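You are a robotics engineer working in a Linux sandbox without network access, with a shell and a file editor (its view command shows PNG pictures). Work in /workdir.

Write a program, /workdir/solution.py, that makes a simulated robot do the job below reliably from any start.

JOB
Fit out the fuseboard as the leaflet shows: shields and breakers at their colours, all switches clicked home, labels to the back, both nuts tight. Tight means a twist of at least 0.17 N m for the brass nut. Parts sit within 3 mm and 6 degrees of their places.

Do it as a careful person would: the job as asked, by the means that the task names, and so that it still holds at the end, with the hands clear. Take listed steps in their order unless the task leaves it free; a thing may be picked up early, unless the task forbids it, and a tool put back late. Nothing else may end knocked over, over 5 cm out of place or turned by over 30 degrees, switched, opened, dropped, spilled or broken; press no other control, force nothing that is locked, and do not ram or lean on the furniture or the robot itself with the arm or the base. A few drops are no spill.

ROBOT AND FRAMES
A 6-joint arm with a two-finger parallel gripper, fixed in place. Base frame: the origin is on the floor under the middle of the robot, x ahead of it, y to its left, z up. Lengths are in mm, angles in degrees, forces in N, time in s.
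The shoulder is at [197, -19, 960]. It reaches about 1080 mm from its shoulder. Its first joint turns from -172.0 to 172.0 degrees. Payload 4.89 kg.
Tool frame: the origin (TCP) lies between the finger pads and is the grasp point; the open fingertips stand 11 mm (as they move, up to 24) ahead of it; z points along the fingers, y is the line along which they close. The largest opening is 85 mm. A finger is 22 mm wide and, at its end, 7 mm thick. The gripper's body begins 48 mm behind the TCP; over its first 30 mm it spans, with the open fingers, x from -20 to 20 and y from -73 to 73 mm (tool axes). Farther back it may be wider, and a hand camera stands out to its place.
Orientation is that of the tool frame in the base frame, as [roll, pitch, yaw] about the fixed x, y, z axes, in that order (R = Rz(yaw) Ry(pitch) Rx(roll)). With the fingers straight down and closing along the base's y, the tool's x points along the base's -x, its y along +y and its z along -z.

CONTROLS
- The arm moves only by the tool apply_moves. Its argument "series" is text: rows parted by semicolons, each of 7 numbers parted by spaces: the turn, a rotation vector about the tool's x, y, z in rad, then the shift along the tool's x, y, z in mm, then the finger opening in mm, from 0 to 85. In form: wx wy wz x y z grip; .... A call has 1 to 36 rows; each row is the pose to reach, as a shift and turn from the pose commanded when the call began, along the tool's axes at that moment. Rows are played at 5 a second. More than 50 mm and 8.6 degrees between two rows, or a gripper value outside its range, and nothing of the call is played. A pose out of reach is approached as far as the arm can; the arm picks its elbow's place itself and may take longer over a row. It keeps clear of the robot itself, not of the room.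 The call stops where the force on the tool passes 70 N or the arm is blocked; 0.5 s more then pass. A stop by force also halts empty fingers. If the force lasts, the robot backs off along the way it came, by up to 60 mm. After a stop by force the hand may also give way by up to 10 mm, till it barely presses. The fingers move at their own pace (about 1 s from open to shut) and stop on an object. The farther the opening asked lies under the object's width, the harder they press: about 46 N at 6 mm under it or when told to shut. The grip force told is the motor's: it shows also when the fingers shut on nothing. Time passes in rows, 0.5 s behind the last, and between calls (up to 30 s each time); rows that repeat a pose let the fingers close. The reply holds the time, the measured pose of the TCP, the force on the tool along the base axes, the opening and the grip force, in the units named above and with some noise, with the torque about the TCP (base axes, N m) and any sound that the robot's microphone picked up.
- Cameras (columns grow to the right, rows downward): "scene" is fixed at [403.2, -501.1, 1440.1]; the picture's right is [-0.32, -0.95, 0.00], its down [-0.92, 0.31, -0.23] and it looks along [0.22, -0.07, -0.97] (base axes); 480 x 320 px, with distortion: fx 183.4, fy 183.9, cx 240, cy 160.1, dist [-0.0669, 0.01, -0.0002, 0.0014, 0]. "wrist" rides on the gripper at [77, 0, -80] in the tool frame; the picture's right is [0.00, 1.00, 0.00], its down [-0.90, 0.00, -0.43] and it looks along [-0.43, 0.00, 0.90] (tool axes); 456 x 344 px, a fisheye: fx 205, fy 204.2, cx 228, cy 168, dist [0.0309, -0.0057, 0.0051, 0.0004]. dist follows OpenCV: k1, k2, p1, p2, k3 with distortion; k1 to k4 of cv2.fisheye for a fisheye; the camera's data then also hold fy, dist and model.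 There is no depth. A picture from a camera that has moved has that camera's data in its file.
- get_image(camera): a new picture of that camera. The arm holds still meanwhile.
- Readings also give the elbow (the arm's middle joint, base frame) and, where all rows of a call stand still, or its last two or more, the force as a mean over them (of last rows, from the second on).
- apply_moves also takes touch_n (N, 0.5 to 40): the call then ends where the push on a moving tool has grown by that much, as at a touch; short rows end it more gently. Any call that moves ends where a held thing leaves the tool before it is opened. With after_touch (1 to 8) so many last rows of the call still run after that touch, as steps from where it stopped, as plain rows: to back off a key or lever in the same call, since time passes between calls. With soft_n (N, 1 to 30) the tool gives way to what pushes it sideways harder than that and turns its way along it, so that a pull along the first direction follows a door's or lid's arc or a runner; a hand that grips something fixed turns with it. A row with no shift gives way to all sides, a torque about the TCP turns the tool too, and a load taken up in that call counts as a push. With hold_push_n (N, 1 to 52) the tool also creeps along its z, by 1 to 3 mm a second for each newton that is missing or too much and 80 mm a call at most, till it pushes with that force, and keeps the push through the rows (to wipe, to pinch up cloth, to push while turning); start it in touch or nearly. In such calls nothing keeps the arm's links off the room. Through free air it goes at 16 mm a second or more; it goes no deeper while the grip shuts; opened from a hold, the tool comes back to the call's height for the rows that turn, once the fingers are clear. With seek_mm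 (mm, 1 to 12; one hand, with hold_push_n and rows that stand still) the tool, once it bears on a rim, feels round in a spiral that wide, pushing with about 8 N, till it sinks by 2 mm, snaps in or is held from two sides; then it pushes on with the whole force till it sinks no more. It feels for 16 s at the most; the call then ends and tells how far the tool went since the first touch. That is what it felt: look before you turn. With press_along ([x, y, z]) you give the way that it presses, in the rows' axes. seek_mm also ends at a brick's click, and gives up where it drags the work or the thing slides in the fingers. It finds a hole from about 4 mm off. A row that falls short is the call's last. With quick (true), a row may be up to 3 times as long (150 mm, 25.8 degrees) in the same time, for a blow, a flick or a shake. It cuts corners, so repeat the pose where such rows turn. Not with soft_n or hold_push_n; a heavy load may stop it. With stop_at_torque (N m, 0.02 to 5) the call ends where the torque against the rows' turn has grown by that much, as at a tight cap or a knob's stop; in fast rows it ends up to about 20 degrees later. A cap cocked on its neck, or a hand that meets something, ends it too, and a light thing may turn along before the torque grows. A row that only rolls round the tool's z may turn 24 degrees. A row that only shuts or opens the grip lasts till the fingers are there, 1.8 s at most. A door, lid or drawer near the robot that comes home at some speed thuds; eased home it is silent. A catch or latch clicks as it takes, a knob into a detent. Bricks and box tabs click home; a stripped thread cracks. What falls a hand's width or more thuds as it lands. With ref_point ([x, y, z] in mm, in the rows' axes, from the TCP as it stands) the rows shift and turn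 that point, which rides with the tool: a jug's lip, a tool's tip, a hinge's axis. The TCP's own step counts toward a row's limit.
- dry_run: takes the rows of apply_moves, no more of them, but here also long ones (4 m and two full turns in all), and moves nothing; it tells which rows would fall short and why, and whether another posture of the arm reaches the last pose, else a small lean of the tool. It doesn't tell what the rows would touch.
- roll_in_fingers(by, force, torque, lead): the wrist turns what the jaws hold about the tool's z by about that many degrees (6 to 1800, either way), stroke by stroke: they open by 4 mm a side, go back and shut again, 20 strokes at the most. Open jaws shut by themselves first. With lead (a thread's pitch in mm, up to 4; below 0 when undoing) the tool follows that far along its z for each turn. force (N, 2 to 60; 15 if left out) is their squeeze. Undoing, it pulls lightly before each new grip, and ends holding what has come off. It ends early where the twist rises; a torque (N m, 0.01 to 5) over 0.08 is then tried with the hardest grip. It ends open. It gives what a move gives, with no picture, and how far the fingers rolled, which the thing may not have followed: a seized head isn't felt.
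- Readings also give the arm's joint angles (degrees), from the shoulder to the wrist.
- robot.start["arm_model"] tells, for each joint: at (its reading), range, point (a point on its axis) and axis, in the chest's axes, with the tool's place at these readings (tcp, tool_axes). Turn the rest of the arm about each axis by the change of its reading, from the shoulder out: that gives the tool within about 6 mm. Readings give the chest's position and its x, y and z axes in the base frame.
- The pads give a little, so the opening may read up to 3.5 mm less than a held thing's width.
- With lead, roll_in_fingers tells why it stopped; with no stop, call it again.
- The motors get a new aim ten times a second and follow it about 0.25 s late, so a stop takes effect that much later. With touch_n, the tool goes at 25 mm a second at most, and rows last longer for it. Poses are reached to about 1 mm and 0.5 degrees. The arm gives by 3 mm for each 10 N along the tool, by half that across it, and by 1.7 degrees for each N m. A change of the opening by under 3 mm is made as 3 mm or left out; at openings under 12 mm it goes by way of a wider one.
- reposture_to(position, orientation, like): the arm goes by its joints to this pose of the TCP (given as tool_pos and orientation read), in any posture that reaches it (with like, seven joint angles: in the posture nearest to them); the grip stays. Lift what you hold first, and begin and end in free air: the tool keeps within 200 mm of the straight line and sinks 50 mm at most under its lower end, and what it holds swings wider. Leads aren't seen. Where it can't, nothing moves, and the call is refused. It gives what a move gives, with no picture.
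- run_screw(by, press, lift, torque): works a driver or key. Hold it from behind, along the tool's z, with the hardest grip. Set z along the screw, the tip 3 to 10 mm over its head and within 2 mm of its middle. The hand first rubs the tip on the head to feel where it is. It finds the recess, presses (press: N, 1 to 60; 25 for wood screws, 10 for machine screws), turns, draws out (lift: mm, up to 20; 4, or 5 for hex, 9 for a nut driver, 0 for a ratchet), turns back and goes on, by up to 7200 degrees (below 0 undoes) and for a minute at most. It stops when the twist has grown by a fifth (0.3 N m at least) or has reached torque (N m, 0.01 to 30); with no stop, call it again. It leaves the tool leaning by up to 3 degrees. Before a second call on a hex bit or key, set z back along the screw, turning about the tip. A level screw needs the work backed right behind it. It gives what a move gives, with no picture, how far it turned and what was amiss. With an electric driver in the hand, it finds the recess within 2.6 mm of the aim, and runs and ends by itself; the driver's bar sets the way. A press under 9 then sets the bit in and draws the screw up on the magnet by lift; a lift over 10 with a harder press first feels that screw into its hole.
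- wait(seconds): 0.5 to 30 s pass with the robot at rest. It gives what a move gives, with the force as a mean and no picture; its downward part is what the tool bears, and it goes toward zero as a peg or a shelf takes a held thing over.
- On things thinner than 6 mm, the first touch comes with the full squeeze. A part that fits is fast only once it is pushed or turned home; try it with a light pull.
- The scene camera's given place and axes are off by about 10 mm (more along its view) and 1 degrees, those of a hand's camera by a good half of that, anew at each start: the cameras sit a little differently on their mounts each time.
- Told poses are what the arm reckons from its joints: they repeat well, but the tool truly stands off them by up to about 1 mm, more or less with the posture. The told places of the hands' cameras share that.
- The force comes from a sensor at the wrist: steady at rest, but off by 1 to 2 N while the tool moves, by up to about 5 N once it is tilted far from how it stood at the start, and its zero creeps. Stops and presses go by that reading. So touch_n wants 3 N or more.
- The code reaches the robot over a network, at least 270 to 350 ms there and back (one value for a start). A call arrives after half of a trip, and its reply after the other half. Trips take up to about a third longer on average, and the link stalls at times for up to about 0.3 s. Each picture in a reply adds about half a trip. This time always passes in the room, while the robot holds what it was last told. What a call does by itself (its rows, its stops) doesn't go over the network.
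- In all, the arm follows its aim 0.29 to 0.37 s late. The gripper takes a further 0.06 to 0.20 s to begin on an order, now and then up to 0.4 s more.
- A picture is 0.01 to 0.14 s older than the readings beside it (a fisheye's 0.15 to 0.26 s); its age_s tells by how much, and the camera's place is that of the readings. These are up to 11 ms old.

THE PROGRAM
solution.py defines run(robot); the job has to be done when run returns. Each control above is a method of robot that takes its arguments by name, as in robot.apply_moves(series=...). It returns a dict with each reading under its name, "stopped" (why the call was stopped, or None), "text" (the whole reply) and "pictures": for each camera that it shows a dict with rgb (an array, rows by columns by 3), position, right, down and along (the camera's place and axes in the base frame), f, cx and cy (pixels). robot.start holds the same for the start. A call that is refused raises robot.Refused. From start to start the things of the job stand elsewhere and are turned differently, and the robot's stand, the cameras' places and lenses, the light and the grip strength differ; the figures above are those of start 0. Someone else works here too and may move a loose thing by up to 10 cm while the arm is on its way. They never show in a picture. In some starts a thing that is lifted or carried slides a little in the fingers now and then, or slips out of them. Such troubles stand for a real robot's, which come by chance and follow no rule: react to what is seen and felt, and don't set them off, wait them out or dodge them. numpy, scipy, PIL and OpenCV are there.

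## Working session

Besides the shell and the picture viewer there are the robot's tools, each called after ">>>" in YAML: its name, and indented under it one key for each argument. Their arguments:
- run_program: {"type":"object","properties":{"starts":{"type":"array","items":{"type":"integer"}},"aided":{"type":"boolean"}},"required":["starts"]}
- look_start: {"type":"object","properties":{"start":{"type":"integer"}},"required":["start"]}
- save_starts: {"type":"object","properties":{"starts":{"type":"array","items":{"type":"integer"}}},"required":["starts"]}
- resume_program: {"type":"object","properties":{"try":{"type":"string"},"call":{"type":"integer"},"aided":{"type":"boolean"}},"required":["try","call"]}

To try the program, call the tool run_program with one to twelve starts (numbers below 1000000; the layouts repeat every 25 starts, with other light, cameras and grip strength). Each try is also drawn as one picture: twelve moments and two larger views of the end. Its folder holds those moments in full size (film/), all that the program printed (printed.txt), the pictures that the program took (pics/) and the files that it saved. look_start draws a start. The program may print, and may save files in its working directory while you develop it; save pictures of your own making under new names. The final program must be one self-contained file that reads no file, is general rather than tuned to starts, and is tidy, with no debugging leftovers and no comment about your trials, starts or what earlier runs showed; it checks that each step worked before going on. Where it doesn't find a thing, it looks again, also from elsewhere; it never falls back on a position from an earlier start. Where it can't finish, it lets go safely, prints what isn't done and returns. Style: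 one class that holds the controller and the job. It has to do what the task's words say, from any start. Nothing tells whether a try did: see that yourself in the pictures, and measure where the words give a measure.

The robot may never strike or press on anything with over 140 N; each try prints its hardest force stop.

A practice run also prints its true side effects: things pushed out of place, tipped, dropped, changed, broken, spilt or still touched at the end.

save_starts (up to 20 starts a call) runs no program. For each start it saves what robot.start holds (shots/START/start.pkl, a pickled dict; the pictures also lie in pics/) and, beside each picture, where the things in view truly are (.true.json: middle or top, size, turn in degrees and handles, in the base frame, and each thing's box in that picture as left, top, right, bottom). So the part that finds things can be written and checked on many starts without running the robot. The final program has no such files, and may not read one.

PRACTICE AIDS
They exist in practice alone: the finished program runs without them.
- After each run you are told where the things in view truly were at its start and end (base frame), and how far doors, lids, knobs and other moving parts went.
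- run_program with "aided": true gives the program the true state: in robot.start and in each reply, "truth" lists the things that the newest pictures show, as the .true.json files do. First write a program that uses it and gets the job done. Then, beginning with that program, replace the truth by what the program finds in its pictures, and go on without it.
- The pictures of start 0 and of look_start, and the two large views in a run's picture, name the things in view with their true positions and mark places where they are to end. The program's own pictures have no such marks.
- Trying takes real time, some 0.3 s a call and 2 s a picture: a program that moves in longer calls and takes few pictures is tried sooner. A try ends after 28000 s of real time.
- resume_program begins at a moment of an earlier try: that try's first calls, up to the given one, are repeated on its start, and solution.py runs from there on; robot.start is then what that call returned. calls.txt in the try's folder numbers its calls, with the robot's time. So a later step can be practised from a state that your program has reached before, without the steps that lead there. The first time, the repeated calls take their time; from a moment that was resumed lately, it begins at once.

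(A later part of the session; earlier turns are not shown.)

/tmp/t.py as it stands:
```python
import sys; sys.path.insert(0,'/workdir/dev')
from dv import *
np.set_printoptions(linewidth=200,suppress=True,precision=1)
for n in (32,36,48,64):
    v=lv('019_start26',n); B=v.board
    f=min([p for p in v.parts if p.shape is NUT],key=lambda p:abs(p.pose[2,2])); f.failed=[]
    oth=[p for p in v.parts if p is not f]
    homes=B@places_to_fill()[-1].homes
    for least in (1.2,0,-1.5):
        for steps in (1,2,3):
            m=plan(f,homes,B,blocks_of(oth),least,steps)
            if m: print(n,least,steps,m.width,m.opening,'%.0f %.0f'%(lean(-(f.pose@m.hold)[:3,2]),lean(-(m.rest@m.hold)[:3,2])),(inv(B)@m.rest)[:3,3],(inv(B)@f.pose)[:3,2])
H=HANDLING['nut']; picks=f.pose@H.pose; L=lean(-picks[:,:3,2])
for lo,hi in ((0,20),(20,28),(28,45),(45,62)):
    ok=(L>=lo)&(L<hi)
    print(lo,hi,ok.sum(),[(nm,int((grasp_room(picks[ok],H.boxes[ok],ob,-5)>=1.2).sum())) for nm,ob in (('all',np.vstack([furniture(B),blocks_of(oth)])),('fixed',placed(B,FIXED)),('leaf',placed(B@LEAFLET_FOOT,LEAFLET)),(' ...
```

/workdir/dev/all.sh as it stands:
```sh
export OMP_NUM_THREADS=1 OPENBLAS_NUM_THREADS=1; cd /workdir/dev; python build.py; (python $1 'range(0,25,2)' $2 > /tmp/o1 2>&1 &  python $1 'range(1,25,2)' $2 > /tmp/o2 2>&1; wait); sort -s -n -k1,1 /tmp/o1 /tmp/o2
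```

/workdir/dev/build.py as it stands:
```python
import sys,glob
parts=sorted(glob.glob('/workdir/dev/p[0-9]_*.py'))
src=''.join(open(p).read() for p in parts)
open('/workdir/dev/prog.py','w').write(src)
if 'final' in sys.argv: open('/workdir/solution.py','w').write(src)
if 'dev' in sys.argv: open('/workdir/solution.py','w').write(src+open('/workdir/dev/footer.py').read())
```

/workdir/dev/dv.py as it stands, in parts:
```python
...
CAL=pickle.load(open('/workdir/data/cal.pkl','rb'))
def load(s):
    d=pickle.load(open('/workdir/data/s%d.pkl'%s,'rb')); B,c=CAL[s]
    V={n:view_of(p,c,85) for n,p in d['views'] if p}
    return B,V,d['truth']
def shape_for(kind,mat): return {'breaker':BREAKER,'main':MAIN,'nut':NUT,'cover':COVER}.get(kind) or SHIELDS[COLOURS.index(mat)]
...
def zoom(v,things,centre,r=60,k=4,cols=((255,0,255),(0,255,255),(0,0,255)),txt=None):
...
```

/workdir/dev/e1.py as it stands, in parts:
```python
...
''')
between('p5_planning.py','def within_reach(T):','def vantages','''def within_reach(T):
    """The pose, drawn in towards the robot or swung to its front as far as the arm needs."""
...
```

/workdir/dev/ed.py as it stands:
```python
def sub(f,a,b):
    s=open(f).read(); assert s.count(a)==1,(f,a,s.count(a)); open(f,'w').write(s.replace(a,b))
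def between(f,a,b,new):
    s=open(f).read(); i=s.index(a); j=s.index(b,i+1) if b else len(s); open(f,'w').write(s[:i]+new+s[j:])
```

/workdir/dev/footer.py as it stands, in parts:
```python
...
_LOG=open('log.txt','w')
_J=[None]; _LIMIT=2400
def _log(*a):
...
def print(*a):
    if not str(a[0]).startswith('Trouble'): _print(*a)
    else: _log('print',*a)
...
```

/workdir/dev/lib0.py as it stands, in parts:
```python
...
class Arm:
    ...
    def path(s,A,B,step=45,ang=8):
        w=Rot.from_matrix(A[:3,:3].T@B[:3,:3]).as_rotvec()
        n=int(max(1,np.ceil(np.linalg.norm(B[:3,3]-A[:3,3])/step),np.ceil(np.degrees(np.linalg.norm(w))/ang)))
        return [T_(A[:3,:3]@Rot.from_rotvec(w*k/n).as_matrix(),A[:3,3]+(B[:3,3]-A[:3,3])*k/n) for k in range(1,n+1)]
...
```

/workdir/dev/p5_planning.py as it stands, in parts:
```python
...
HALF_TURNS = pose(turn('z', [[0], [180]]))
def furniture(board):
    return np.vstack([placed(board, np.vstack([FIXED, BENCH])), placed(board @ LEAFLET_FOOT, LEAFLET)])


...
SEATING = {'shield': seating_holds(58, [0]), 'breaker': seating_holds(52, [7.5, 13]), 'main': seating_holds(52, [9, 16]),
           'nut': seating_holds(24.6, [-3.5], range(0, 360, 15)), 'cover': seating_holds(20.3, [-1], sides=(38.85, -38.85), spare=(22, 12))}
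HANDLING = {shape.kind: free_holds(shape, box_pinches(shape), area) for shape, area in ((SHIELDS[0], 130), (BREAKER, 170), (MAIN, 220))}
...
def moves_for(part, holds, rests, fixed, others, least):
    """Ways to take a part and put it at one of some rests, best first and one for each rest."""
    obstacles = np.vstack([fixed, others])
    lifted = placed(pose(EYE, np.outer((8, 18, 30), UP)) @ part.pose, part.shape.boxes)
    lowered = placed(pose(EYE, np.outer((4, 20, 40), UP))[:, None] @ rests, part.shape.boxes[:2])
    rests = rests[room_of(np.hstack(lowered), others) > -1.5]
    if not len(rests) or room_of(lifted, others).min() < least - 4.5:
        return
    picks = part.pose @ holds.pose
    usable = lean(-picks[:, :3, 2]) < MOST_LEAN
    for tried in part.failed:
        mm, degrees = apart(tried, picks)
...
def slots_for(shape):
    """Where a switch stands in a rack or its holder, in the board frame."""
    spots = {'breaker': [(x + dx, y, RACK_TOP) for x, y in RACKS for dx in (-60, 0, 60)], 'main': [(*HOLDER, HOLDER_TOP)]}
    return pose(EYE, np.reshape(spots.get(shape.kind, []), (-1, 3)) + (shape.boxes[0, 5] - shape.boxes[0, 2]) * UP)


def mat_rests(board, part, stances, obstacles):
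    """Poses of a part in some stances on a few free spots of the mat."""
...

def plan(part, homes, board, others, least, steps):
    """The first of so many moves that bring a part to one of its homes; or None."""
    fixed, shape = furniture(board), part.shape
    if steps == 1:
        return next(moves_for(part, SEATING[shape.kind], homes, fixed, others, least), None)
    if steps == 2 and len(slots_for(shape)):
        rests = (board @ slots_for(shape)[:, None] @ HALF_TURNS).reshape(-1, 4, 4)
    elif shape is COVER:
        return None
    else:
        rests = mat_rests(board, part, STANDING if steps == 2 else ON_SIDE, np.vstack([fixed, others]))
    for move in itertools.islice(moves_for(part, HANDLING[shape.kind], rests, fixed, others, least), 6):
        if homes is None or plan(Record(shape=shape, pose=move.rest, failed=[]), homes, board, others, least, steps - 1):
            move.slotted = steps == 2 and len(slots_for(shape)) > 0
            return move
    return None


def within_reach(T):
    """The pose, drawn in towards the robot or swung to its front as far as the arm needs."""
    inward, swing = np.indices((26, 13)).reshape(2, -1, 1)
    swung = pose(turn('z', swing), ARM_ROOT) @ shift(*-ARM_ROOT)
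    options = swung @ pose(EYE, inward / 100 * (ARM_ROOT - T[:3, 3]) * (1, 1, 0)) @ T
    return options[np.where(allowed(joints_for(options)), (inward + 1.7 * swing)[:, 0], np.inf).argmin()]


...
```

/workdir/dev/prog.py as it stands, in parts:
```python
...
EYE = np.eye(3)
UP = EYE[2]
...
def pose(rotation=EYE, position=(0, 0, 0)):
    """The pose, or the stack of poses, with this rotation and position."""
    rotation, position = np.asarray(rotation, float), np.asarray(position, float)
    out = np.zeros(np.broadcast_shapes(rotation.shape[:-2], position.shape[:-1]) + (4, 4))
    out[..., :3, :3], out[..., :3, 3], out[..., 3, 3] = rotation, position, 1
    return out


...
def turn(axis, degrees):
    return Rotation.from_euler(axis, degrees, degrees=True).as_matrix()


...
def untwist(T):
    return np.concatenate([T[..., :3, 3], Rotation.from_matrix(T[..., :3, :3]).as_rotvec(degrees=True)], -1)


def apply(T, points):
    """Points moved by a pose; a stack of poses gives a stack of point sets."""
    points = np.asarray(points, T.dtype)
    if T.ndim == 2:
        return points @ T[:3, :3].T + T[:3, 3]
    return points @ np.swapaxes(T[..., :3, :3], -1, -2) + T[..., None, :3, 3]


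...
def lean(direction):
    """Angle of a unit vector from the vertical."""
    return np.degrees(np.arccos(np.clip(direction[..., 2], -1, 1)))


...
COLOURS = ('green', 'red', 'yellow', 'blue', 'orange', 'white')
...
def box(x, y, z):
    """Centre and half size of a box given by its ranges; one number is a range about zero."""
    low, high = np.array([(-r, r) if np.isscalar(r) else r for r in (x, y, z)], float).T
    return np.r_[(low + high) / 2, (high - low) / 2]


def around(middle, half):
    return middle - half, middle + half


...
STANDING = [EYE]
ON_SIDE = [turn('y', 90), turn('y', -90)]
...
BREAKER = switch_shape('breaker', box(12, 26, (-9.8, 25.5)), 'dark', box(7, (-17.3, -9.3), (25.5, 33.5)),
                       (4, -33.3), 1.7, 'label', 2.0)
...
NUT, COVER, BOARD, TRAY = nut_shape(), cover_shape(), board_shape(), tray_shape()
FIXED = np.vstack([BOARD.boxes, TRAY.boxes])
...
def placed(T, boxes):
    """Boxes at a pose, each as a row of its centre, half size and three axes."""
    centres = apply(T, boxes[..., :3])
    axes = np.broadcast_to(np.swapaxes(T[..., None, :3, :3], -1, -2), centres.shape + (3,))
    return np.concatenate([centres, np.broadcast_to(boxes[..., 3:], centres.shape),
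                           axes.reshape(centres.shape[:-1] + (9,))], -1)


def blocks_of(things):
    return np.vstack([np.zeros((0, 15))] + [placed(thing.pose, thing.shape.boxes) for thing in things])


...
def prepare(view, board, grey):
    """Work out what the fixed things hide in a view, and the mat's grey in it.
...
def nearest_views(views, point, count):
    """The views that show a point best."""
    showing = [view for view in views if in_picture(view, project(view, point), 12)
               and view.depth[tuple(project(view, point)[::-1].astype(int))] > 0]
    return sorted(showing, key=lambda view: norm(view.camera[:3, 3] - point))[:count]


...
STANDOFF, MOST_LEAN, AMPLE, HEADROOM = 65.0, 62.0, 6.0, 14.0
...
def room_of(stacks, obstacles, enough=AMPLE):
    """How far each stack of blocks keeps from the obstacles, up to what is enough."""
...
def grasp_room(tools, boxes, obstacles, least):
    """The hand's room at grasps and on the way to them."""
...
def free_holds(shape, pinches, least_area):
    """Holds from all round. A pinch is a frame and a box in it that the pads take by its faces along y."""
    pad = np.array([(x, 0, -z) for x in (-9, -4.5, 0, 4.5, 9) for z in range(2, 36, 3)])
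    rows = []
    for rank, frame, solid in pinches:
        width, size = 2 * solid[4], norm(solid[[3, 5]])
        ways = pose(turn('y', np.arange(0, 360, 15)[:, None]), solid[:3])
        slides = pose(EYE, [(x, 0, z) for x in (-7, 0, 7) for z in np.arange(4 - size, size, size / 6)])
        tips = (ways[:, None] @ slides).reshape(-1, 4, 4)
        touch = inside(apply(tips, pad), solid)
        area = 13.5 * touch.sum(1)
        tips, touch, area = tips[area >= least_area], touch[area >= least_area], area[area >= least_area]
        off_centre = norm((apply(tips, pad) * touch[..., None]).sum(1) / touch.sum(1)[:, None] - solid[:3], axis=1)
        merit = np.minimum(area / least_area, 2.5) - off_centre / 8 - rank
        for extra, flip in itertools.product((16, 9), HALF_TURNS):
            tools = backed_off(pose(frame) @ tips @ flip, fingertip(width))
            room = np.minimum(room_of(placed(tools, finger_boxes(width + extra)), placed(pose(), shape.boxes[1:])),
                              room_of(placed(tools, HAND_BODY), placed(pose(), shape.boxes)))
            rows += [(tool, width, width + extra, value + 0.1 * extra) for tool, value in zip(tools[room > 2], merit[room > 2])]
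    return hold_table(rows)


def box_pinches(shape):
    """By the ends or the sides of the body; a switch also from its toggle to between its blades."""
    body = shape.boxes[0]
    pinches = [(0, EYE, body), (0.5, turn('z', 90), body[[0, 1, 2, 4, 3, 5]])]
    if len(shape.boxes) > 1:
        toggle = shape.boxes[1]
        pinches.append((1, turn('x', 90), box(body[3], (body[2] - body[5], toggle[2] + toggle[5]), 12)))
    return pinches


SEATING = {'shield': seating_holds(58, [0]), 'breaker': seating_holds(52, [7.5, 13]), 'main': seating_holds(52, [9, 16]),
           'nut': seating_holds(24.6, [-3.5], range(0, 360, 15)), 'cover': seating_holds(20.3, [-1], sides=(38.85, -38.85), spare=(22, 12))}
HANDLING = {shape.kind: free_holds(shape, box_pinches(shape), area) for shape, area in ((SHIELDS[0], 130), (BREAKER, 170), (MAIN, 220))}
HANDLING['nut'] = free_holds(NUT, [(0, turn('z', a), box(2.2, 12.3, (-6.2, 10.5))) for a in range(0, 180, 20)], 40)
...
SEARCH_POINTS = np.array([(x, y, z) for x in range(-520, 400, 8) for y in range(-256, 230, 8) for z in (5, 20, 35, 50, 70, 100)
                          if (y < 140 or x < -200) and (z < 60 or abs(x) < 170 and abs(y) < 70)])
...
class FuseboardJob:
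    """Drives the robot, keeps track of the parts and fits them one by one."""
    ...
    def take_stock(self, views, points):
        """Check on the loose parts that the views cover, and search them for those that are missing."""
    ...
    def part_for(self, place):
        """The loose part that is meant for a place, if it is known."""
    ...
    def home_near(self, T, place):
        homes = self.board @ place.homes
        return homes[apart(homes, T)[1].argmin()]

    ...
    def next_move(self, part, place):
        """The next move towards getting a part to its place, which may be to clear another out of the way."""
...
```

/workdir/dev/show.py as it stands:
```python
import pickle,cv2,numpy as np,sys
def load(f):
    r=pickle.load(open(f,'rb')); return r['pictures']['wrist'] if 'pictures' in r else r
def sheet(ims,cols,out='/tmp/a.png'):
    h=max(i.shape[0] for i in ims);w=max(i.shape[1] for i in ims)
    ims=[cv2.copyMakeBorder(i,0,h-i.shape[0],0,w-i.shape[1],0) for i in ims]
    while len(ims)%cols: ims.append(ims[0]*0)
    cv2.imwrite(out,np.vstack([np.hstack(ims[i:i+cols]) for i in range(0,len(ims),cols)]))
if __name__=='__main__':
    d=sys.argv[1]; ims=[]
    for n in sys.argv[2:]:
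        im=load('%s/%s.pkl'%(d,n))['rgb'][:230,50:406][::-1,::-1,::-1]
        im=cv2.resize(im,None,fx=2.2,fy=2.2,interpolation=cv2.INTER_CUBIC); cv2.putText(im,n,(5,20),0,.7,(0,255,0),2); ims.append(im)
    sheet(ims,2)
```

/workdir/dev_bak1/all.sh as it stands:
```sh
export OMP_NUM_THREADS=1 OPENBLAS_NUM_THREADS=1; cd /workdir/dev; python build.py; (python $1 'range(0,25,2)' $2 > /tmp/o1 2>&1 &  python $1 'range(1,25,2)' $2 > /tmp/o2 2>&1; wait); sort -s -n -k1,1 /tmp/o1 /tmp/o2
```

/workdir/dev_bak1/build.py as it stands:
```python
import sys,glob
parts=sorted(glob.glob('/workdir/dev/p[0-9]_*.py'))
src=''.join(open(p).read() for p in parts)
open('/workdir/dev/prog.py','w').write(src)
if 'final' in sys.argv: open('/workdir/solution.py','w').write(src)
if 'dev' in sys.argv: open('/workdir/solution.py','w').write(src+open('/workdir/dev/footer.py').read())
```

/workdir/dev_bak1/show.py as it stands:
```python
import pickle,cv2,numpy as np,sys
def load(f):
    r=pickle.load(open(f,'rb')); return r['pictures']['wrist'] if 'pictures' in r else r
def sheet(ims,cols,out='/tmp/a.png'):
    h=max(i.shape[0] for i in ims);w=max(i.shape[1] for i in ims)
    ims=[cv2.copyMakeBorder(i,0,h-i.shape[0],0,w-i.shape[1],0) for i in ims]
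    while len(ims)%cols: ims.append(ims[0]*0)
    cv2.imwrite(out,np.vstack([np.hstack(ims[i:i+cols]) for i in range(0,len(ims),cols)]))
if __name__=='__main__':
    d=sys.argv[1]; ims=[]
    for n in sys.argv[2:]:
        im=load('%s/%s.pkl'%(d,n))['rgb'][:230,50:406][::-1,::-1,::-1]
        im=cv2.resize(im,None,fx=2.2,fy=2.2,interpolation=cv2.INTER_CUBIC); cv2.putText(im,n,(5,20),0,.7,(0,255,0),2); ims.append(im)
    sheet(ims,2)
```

```bash
cd /workdir/dev; cat > /tmp/e.py <<'EOF'
import sys; sys.path.insert(0,'/workdir/dev')
from ed import *
f='p5_planning.py'
between(f,'def plan(part, homes','def within_reach','''def plan(part, homes, board, others, least, steps):
    """The first of so many moves that bring a part to one of its homes; or None.
    The moves after it must also work if the part comes to lie a little otherwise than meant."""
    fixed, shape = furniture(board), part.shape
    if steps == 1:
        return next(moves_for(part, SEATING[shape.kind], homes, fixed, others, least), None)
    if steps == 2 and len(slots_for(shape)):
        rests = (board @ slots_for(shape)[:, None] @ HALF_TURNS).reshape(-1, 4, 4)
    elif shape is COVER:
        return None
    else:
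        rests = mat_rests(board, part, STANDING if steps == 2 else ON_SIDE, np.vstack([fixed, others]))
    change = norm((rests - part.pose)[:, :3, 2 if shape is NUT else 0:] * (50, 50, 50, 1)[2 if shape is NUT else 0:], axis=(1, 2))
    errors = [(0, 0)] if steps == 2 else [(12, 1), (-12, 1)]
    for move in itertools.islice(moves_for(part, HANDLING[shape.kind], rests[change > 30], fixed, others, least), 6 * steps):
        outcomes = (pose(turn('z', degrees) @ move.rest[:3, :3], move.rest[:3, 3] - mm * UP) for degrees, mm in errors)
        if homes is None or all(plan(Record(shape=shape, pose=T, failed=[]), homes, board, others, least, steps - 1)
                                for T in outcomes):
            move.slotted = steps == 2 and len(slots_for(shape)) > 0
            return move
    return None


''')
sub(f,'''    change = norm((rests - part.pose)[:, :3, 2 if shape is NUT else 0:] * (50, 50, 50, 1)[2 if shape is NUT else 0:], axis=(1, 2))
''','''    change = norm((rests - part.pose)[:, :3] * ((0, 0, 50, 1) if shape is NUT else (35, 35, 35, 1)), axis=(1, 2))
''')
sub(f,'''    obstacles = np.vstack([fixed, others])
    lifted =''','''    if not len(rests):
        return
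    obstacles = np.vstack([fixed, others])
    lifted =''')
EOF
python /tmp/e.py; python build.py; export OMP_NUM_THREADS=1; time python /tmp/t.py; bash all.sh t_plan.py
```

```text
32 1.2 3 24.6 40.6 11 0 [-330.   -39.    12.3] [-0.  1.  0.]
32 0 3 24.6 40.6 11 0 [-330.   -39.    12.3] [-0.  1.  0.]
32 -1.5 3 24.6 40.6 11 0 [-258.    57.    12.3] [-0.  1.  0.]
36 1.2 3 24.6 40.6 11 0 [-330.   -39.    12.3] [-0.  1.  0.]
36 0 3 24.6 40.6 11 0 [-330.   -39.    12.3] [-0.  1.  0.]
36 -1.5 3 24.6 40.6 11 0 [-258.    57.    12.3] [-0.  1.  0.]
48 1.2 3 24.6 40.6 7 20 [-258.   -27.    12.3] [-0.  1.  0.]
48 0 3 24.6 40.6 7 20 [-258.   -27.    12.3] [-0.  1.  0.]
48 -1.5 3 24.6 40.6 7 20 [-258.   -27.    12.3] [-0.  1.  0.]
64 1.2 3 24.6 40.6 2 20 [-258.    57.    12.3] [0. 1. 0.]
64 0 3 24.6 40.6 2 20 [-258.    57.    12.3] [0. 1. 0.]
64 -1.5 3 24.6 40.6 2 20 [-258.    57.    12.3] [0. 1. 0.]
0 20 280 [('all', 104), ('fixed', 104), ('leaf', 140), ('others', 140)]
20 28 412 [('all', 5), ('fixed', 27), ('leaf', 172), ('others', 236)]
28 45 828 [('all', 20), ('fixed', 38), ('leaf', 432), ('others', 374)]
45 62 1496 [('all', 0), ('fixed', 0), ('leaf', 352), ('others', 328)]
0 1.2s b2:3(w52+16 1/0)2(w52+16 45/44) b4:3(w43+16 0/0)2(w52+16 44/45) m0:2(w52+16 29/60) n1:2(w24+16 29/60)
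1 2.2s s0:2(w58+16 29/14) b3:3(w52+16 1/0)2(w52+16 45/45) b4:X m0:3(w58+16 16/0)2(w52+16 30/59) n1:3(w24+16 16/14)2(w24+16 29/60)
2 0.3s b2:2(w52+16 30/60) m0:2(w52+16 30/59)
3 1.4s b3:3(w52+16 1/0)2(w52+16 29/59) b4:3(w43+16 2/0)2(w52+16 30/59) m0:3(w52+16 17/0)2(w52+16 45/44)
4 1.5s s4:2(w26+16 0/0) b2:3(w52+9 1/0)2(w52+16 45/45) b4:3(w52+16 1/0)2(w52+16 45/45) m0:3(w58+9 0/0)2(w52+16 44/45)
5 2.0s b1:3(w43+16 0/0)2(w52+16 44/45) b3:3(w52+16 15/14)3(w52+16 0/0)2(w52+16 44/45) m0:3(w52+16 1/0)2(w52+16 45/44)
6 1.2s b1:2(w52+16 46/44) b4:2(w52+16 45/44) m0:2(w52+16 30/60) n1:3(w24+16 11/0)2(w24+16 29/60)
7 0.5s b2:3(w43+16 1/0)2(w52+16 29/60)
8 0.7s b3:3(w52+16 2/0)2(w52+16 45/44) b5:2(w52+9 45/44) m0:2(w52+16 29/60)
9 0.8s s0:2(w58+9 9/59) b3:X m0:3(w52+16 7/0)2(w52+16 45/45)
10 1.4s b1:3(w52+16 0/0)2(w52+16 44/45) b4:3(w43+16 0/0)2(w52+16 44/45) m0:3(w52+16 12/0)2(w52+16 45/45)
11 1.2s b4:3(w52+16 0/0)2(w52+16 45/45) b5:3!(w52+16 1/0)2(w52+16 29/60) m0:2(w52+16 30/59)
12 1.3s s1:2(w26+16 1/0) s4:2(w26+16 0/0) b3:3(w43+16 0/0)2(w52+16 45/44) b4:2(w52+9 45/45) m0:3(w58+16 0/0)2(w52+16 45/44)
13 1.3s s0:2(w26+16 0/0) s1:2(w26+16 1/0) b3:3(w52+16 6/0)2(w52+16 29/60) b5:3(w52+16 0/0)2(w52+16 45/45) m0:2(w52+16 30/59)
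14 1.2s b3:3(w43+16 15/15)2(w52+16 44/45) b4:3(w43+16 1/0)2(w52+16 44/45) b5:3(w43+16 1/0)2(w52+16 30/59)
15 0.9s s0:2(w26+16 2/0) b4:3(w52+16 1/0)2(w52+16 45/45) m0:2(w52+16 42/30)
16 1.1s b3:3(w43+16 0/0)2(w52+16 30/59) b4:2(w52+16 30/59) m0:3(w52+16 16/0)2(w52+16 45/44)
17 1.4s b2:2(w52+16 46/44) b4:3(w43+16 1/0)2(w52+16 44/45) b5:3(w43+16 1/0)2(w52+16 30/59) m0:3(w52+16 7/0)2(w52+16 45/45)
18 1.1s s0:2(w26+16 1/0) s4:X b2:3(w43+16 0/0)2(w52+16 44/45) b4:2(w52+16 42/44) m0:2(w52+16 34/30)
19 0.6s b5:2(w52+16 45/45) m0:3(w58+16 0/0)2(w52+16 29/59)
20 0.3s b2:2(w24+16 1/0)
21 1.0s b5:3(w52+16 0/0)2(w52+16 44/45) m0:3(w58+16 20/0)2(w52+16 29/59)
22 0.9s b4:3(w52+16 1/0)2(w52+16 29/59) b5:2(w52+16 19/59) m0:3(w58+16 0/0)2(w52+16 45/45)
23 1.2s b2:X b4:3(w52+16 2/0)2(w52+16 29/59) m0:3(w58+16 13/0)2(w52+16 29/60)
24 1.3s b0:3(w43+9 0/0)2(w52+16 30/59) b4:2(w52+16 30/59) m0:3(w52+16 5/14)2(w52+16 45/44) n1:2(w24+16 6/0)
real	0m18.743s
user	0m18.348s
sys	0m0.392s
```

```bash
cd /workdir/dev; cat > t_plan2.py <<'EOF'
from dv import *
import sys,os
class R: start=dict(orientation=[180,0,180],tool_pos=[0,0,0],finger_gap=85,contact_force=[0,0,0],text='',stopped=None)
rng=np.random.default_rng(1)
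for s in eval(sys.argv[1]):
    B,c=CAL[s]; j=FuseboardJob(R); j.board=B; fn='../data/g%d.pkl'%s
    if not os.path.exists(fn):
        B,V,tr=load(s); g=None; views=[]
        for n,v in V.items():
            if n.startswith('sur') or n in('cal0','cal4'): prepare(v,B,g); g=v.grey; views.append(v)
        j.take_stock(views,apply(B,SEARCH_POINTS))
        pickle.dump([(p.shape.kind,p.shape.material,p.pose,p.label) for p in j.loose],open(fn,'wb'))
    j.loose=[Record(shape=shape_for(k,m),pose=T,label=l,failed=[],doubted=None,fast=False) for k,m,T,l in pickle.load(open(fn,'rb'))]
    t0=time.time(); o=[]
    for pl in j.places:
        txt=''
        for _ in range(7):
            p=j.part_for(pl)
            if p is None: txt+='?'; break
            try: m=j.next_move(p,pl)
            except Trouble: txt+='X'; break
            if m.seats:
                pl.part=p; p.pose=j.home_near(m.rest,pl); j.loose=[q for q in j.loose if q is not p]; break
            txt+='(%s%d %d/%d)'%('' if m.part is p else 'BLOCKER '+m.part.shape.kind[0],m.width,lean(-(m.part.pose@m.hold)[:3,2]),lean(-(m.rest@m.hold)[:3,2]))
            m.part.pose=m.rest if m.slotted else pose(turn('z',rng.normal(0,4))@m.rest[:3,:3],m.rest[:3,3]+rng.normal(0,1,3)*(2,2,.7))
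        else: txt+='LOOP'
        if txt.count('(')>2 or any(k in txt for k in ('X','?','BLOCKER','LOOP')): o.append(pl.name+':'+txt)
    print(s,'%.1fs'%(time.time()-t0),*o,flush=True)
EOF
bash all.sh t_plan2.py
```

```text
0 1.3s
1 3.0s blue breaker:(BLOCKER b52 0/0)(52 16/15)(52 60/30)
2 0.4s
3 1.6s
4 1.7s
5 1.7s
6 1.4s orange breaker:?
7 0.8s
8 0.7s
9 3.7s red breaker:(BLOCKER b52 0/0)(BLOCKER b52 0/0)(43 30/30)(52 45/44)
10 1.5s
11 1.8s red breaker:X
12 1.4s
13 1.3s
14 1.6s
15 0.5s
16 1.2s
17 1.5s
18 1.1s orange shield:(BLOCKER m52 24/45)
19 0.7s
20 0.4s
21 0.9s
22 1.0s
23 1.7s blue breaker:(BLOCKER b43 2/0)(43 0/0)(52 29/59)
24 1.6s
```

```bash
cd /workdir/dev; cat > /tmp/t.py <<'EOF'
import sys; sys.path.insert(0,'/workdir/dev')
from dv import *
np.set_printoptions(linewidth=200,suppress=True,precision=1)
s=11
B,V,tr=load(s)
P=[Record(shape=shape_for(k,m),pose=T,label=l,failed=[]) for k,m,T,l in pickle.load(open('../data/g%d.pkl'%s,'rb'))]
br=[p for p in P if p.shape is BREAKER]
for p in br: print(COLOURS[p.label.argmax()],untwist(inv(B)@p.pose),(inv(B)@p.pose)[:3,2].round(2))
for t in tr:
    if 'breaker' in t['name']: print(t['name'],apply(inv(B),t['centre']),t['tilt'])
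f=[p for p in br if p.label.argmax()==1][0]
oth=[p for p in P if p is not f and p.shape.kind!='shield']
H=HANDLING['breaker']; picks=f.pose@H.pose; ok=lean(-picks[:,:3,2])<MOST_LEAN
for nm,ob in (('all',np.vstack([furniture(B),blocks_of(oth)])),('fixed',placed(B,FIXED)),('others',blocks_of(oth))):
    r=grasp_room(picks[ok],H.boxes[ok],ob,-5); print(nm,ok.sum(),[int((r>=x).sum()) for x in (1.2,0,-1.5)])
lifted = placed(pose(EYE, np.outer((8, 18, 30), UP)) @ f.pose, f.shape.boxes); print(room_of(lifted,blocks_of(oth)))
vs=list(V.values())
for v in vs: v.n=0; prepare(v,B,np.array([100,100,100.]))
sheet([zoom(w,br,f.pose[:3,3],r=90,k=2.5) for w in nearest_views(vs,f.pose[:3,3],2)],2)
EOF
python /tmp/t.py
```

```text
white [226.1 -23.   36.8   1.3  -0.4   0.4] [-0. -0.  1.]
green [286.4 -22.7  36.    1.   -0.7   0.6] [-0. -0.  1.]
blue [ 358.  -170.9   35.1   -0.    -2.6   41.7] [-0. -0.  1.]
red [ 214.3 -211.7   11.6  -68.5  -71.   -68.2] [-0.  1. -0.]
yellow [346.7 -22.6  35.8   0.6  -1.   -0.4] [-0. -0.  1.]
orange [ 274.7 -204.6   11.4   11.1  -89.    11.3] [-1.  -0.2  0. ]
green-labelled breaker [285.5 -22.8  35.4] 0
red-labelled breaker [ 214.1 -212.5   11.4] 90
yellow-labelled breaker [345.6 -23.3  35.4] 0
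blue-labelled breaker [ 356.8 -171.    35.4] 0
orange-labelled breaker [ 274.2 -204.5   11.4] 90
white-labelled breaker [226.1 -23.   35.4] 0
all 876 [0, 0, 0]
fixed 876 [150, 160, 210]
others 876 [105, 105, 105]
[3.8 3.9 5.9]
```

View /tmp/a.png

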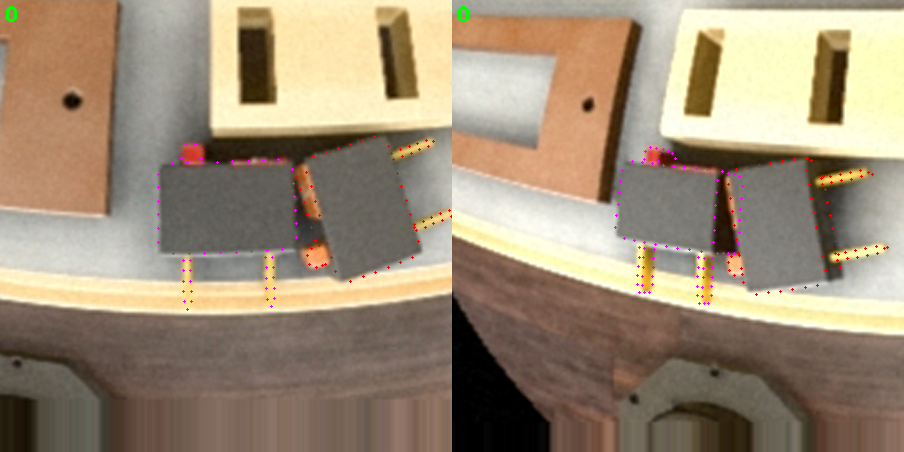

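```bash
cd /workdir/dev; cat >> /tmp/t.py <<'EOF'
print('old',[untwist(inv(B)@T) for k,m,T in pickle.load(open('../data/f%d.pkl'%s,'rb')) if k=='breaker' and abs(T[2,2])<.5])
for lab in (4,1):
    f=[p for p in br if p.label.argmax()==lab][0]
    oth=[p for p in P if p is not f and p.shape.kind!='shield']
    picks=f.pose@H.pose; ok=lean(-picks[:,:3,2])<MOST_LEAN
    r=grasp_room(picks[ok],H.boxes[ok],np.vstack([furniture(B),blocks_of(oth)]),-9)
    for k in np.argsort(-r)[:4]:
        T=inv(B)@picks[ok][k]; print(lab,'room %.1f'%r[k],H.width[ok][k],H.opening[ok][k],T[:3,3],T[:3,2].round(2),T[:3,1].round(2))
    print('lift',room_of(placed(pose(EYE, np.outer((8, 18, 30), UP)) @ f.pose, f.shape.boxes),blocks_of(oth)))
    for least in (1.2,0,-1.5):
        for st in (2,3):
            m=plan(f,None,B,blocks_of(oth),least,st)
            if m: print(least,st,m.width)
EOF
python /tmp/t.py | tail -n +17
```

```text
old [array([ 214.3, -211.7,   11.5,  -68.5,  -70.9,  -68.2]), array([ 230.9, -184.2,   -2.5,   67.7,   69. ,  -70.1])]
4 room -4.8 52.0 61.0 [ 260.5 -208.2   35.4] [-0. -0. -1.] [-0.2  1.  -0. ]
4 room -4.8 52.0 61.0 [ 260.5 -208.2   35.4] [-0. -0. -1.] [ 0.2 -1.   0. ]
4 room -6.5 52.0 61.0 [ 267.3 -206.5   35.3] [-0. -0. -1.] [ 0.2 -1.   0. ]
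4 room -6.5 52.0 61.0 [ 267.3 -206.5   35.3] [-0. -0. -1.] [-0.2  1.  -0. ]
lift [3.8 3.9 6. ]
1 room -4.9 52.0 61.0 [ 214.  -210.5   35.4] [ 0. -0. -1.] [1. 0. 0.]
1 room -4.9 52.0 61.0 [ 214.  -210.5   35.4] [ 0. -0. -1.] [-1. -0. -0.]
1 room -5.3 52.0 61.0 [ 214.1 -210.6   31.8] [ 0. -0. -1.] [-1. -0. -0.]
1 room -5.3 52.0 61.0 [ 214.1 -210.6   31.8] [ 0. -0. -1.] [1. 0. 0.]
lift [3.8 3.9 5.9]
```

```bash
cd /workdir/dev; cat > /tmp/e.py <<'EOF'
import sys; sys.path.insert(0,'/workdir/dev')
from ed import *
f='p5_planning.py'
between(f,'def box_pinches(shape):',"SEATING = {",'''def box_pinches(shape):
    """By the ends or the sides of the body; a switch also from its toggle to between its blades,
    or at worst across its blades."""
    body = shape.boxes[0]
    pinches = [(0, EYE, body), (0.5, turn('z', 90), body[[0, 1, 2, 4, 3, 5]])]
    if len(shape.boxes) > 1:
        toggle, _, blade = shape.boxes[1:]
        pinches.append((1, turn('x', 90), box(body[3], (body[2] - body[5], toggle[2] + toggle[5]), 12)))
        pinches.append((4, EYE, box(blade[3], blade[1] + blade[4], (blade[2] - blade[5], blade[2] + blade[5] - 4))))
    return pinches


''')
sub(f,"placed(pose(), shape.boxes[1:])),\n","placed(pose(), shape.boxes[shape is NUT:])),\n")
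EOF
python /tmp/e.py; python build.py; python -c "
from prog import *
for k,h in HANDLING.items(): print(k,{round(w,1):int((h.width==w).sum()) for w in set(h.width)})"; bash all.sh t_plan2.py | grep ":"
```

```text
shield {np.float64(58.0): 1848, np.float64(26.0): 2256}
breaker {np.float64(24.0): 2492, np.float64(34.8): 28, np.float64(43.3): 240, np.float64(52.0): 2056}
main {np.float64(58.0): 112, np.float64(52.0): 2364, np.float64(37.4): 2264}
nut {np.float64(24.6): 15768}
cover {np.float64(20.3): 8}
1 3.0s blue breaker:(BLOCKER b52 0/0)(52 16/15)(52 60/30)
6 1.4s orange breaker:?
9 3.6s red breaker:(BLOCKER b52 0/0)(BLOCKER b52 0/0)(43 30/30)(52 45/44)
11 1.8s red breaker:X
18 1.1s orange shield:(BLOCKER m52 24/45)
23 1.6s blue breaker:(BLOCKER b43 2/0)(43 0/0)(52 29/59)
```

```bash
cd /workdir/dev; sed -i 's/ok=lean(-picks\[:,:3,2\])<MOST_LEAN$/ok=(lean(-picks[:,:3,2])<MOST_LEAN)\&(H.width<40)\&(H.width>30)/' /tmp/t.py; python /tmp/t.py | tail -n 12; python -c "
from prog import *
np.set_printoptions(suppress=True,precision=1)
H=HANDLING['breaker']
for T in H.pose[(abs(H.width-34.8)<.1)&(H.opening>45)]: print(T[:3,3],T[:3,2])"
```

```text
[3.8 3.9 5.9]
old [array([ 214.3, -211.7,   11.5,  -68.5,  -70.9,  -68.2]), array([ 230.9, -184.2,   -2.5,   67.7,   69. ,  -70.1])]
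4 room -11.0 34.8 43.8 [ 297.7 -198.7   30.5] [-0. -0. -1.] [ 0.2 -1.   0. ]
4 room -11.0 34.8 43.8 [ 297.7 -198.7   30.5] [-0. -0. -1.] [-0.2  1.  -0. ]
4 room -11.0 34.8 43.8 [ 297.6 -198.8   27. ] [-0. -0. -1.] [ 0.2 -1.   0. ]
4 room -11.0 34.8 43.8 [ 297.6 -198.8   27. ] [-0. -0. -1.] [-0.2  1.  -0. ]
lift [3.8 3.9 6. ]
1 room -2.8 34.8 50.8 [ 214.9 -239.5   28.8] [ 0.   0.2 -1. ] [1. 0. 0.]
1 room -2.8 34.8 50.8 [ 214.9 -239.5   28.8] [ 0.   0.2 -1. ] [-1. -0. -0.]
1 room -3.3 34.8 43.8 [ 214.7 -235.    27.6] [ 0. -0. -1.] [-1. -0. -0.]
1 room -3.3 34.8 43.8 [ 214.7 -235.    27.6] [ 0. -0. -1.] [1. 0. 0.]
lift [3.8 3.9 5.9]
[-16.9   0.  -28.1] [1.  0.  0.3]
[-19.3   0.  -23.6] [1. 0. 0.]
[-17.5   0.  -23.6] [1. 0. 0.]
[-15.7   0.  -23.6] [1. 0. 0.]
[ 19.3   0.  -23.5] [-1.  0. -0.]
[ 17.5   0.  -23.5] [-1.  0. -0.]
[ 15.7   0.  -23.5] [-1.  0. -0.]
[ 16.9   0.  -28.1] [-1.   0.   0.3]
[-16.9   0.  -28.1] [1.  0.  0.3]
[-19.3   0.  -23.6] [1. 0. 0.]
[-17.5   0.  -23.6] [1. 0. 0.]
[-15.7   0.  -23.6] [1. 0. 0.]
[ 19.3   0.  -23.5] [-1.  0. -0.]
[ 17.5   0.  -23.5] [-1.  0. -0.]
[ 15.7   0.  -23.5] [-1.  0. -0.]
[ 16.9   0.  -28.1] [-1.   0.   0.3]
```

```bash
cd /workdir/dev; cat > /tmp/e.py <<'EOF'
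import sys; sys.path.insert(0,'/workdir/dev')
from ed import *
f='p5_planning.py'
sub(f,'''        toggle, _, blade = shape.boxes[1:]
''','''        toggle, _, (_, y, z, wide, thick, long) = shape.boxes[1:]
''')
sub(f,'''        pinches.append((4, EYE, box(blade[3], blade[1] + blade[4], (blade[2] - blade[5], blade[2] + blade[5] - 4))))
''','''        pinches += [(rank, EYE, box(wide, span, (z - long, z + long - 4)))
                    for rank, span in ((4, y + thick), (5, around(y, thick)), (5, around(-y, thick)))]
''')
sub(f,"or at worst across its blades.","or at worst by its blades.")
EOF
python /tmp/e.py; python build.py; bash all.sh t_plan2.py | grep ":"; python build.py dev; sed -i 's/_LIMIT=2400/_LIMIT=2600/' footer.py
```

```text
6 1.5s orange breaker:?
9 3.8s red breaker:(BLOCKER b52 0/0)(BLOCKER b52 0/0)(43 30/30)(52 45/44)
18 1.2s orange shield:(BLOCKER m52 24/45)
```

```bash
cd /workdir/dev; python build.py dev; python -m pyflakes prog.py 2>&1 | head
```

```text
python3.13: No module named pyflakes
```

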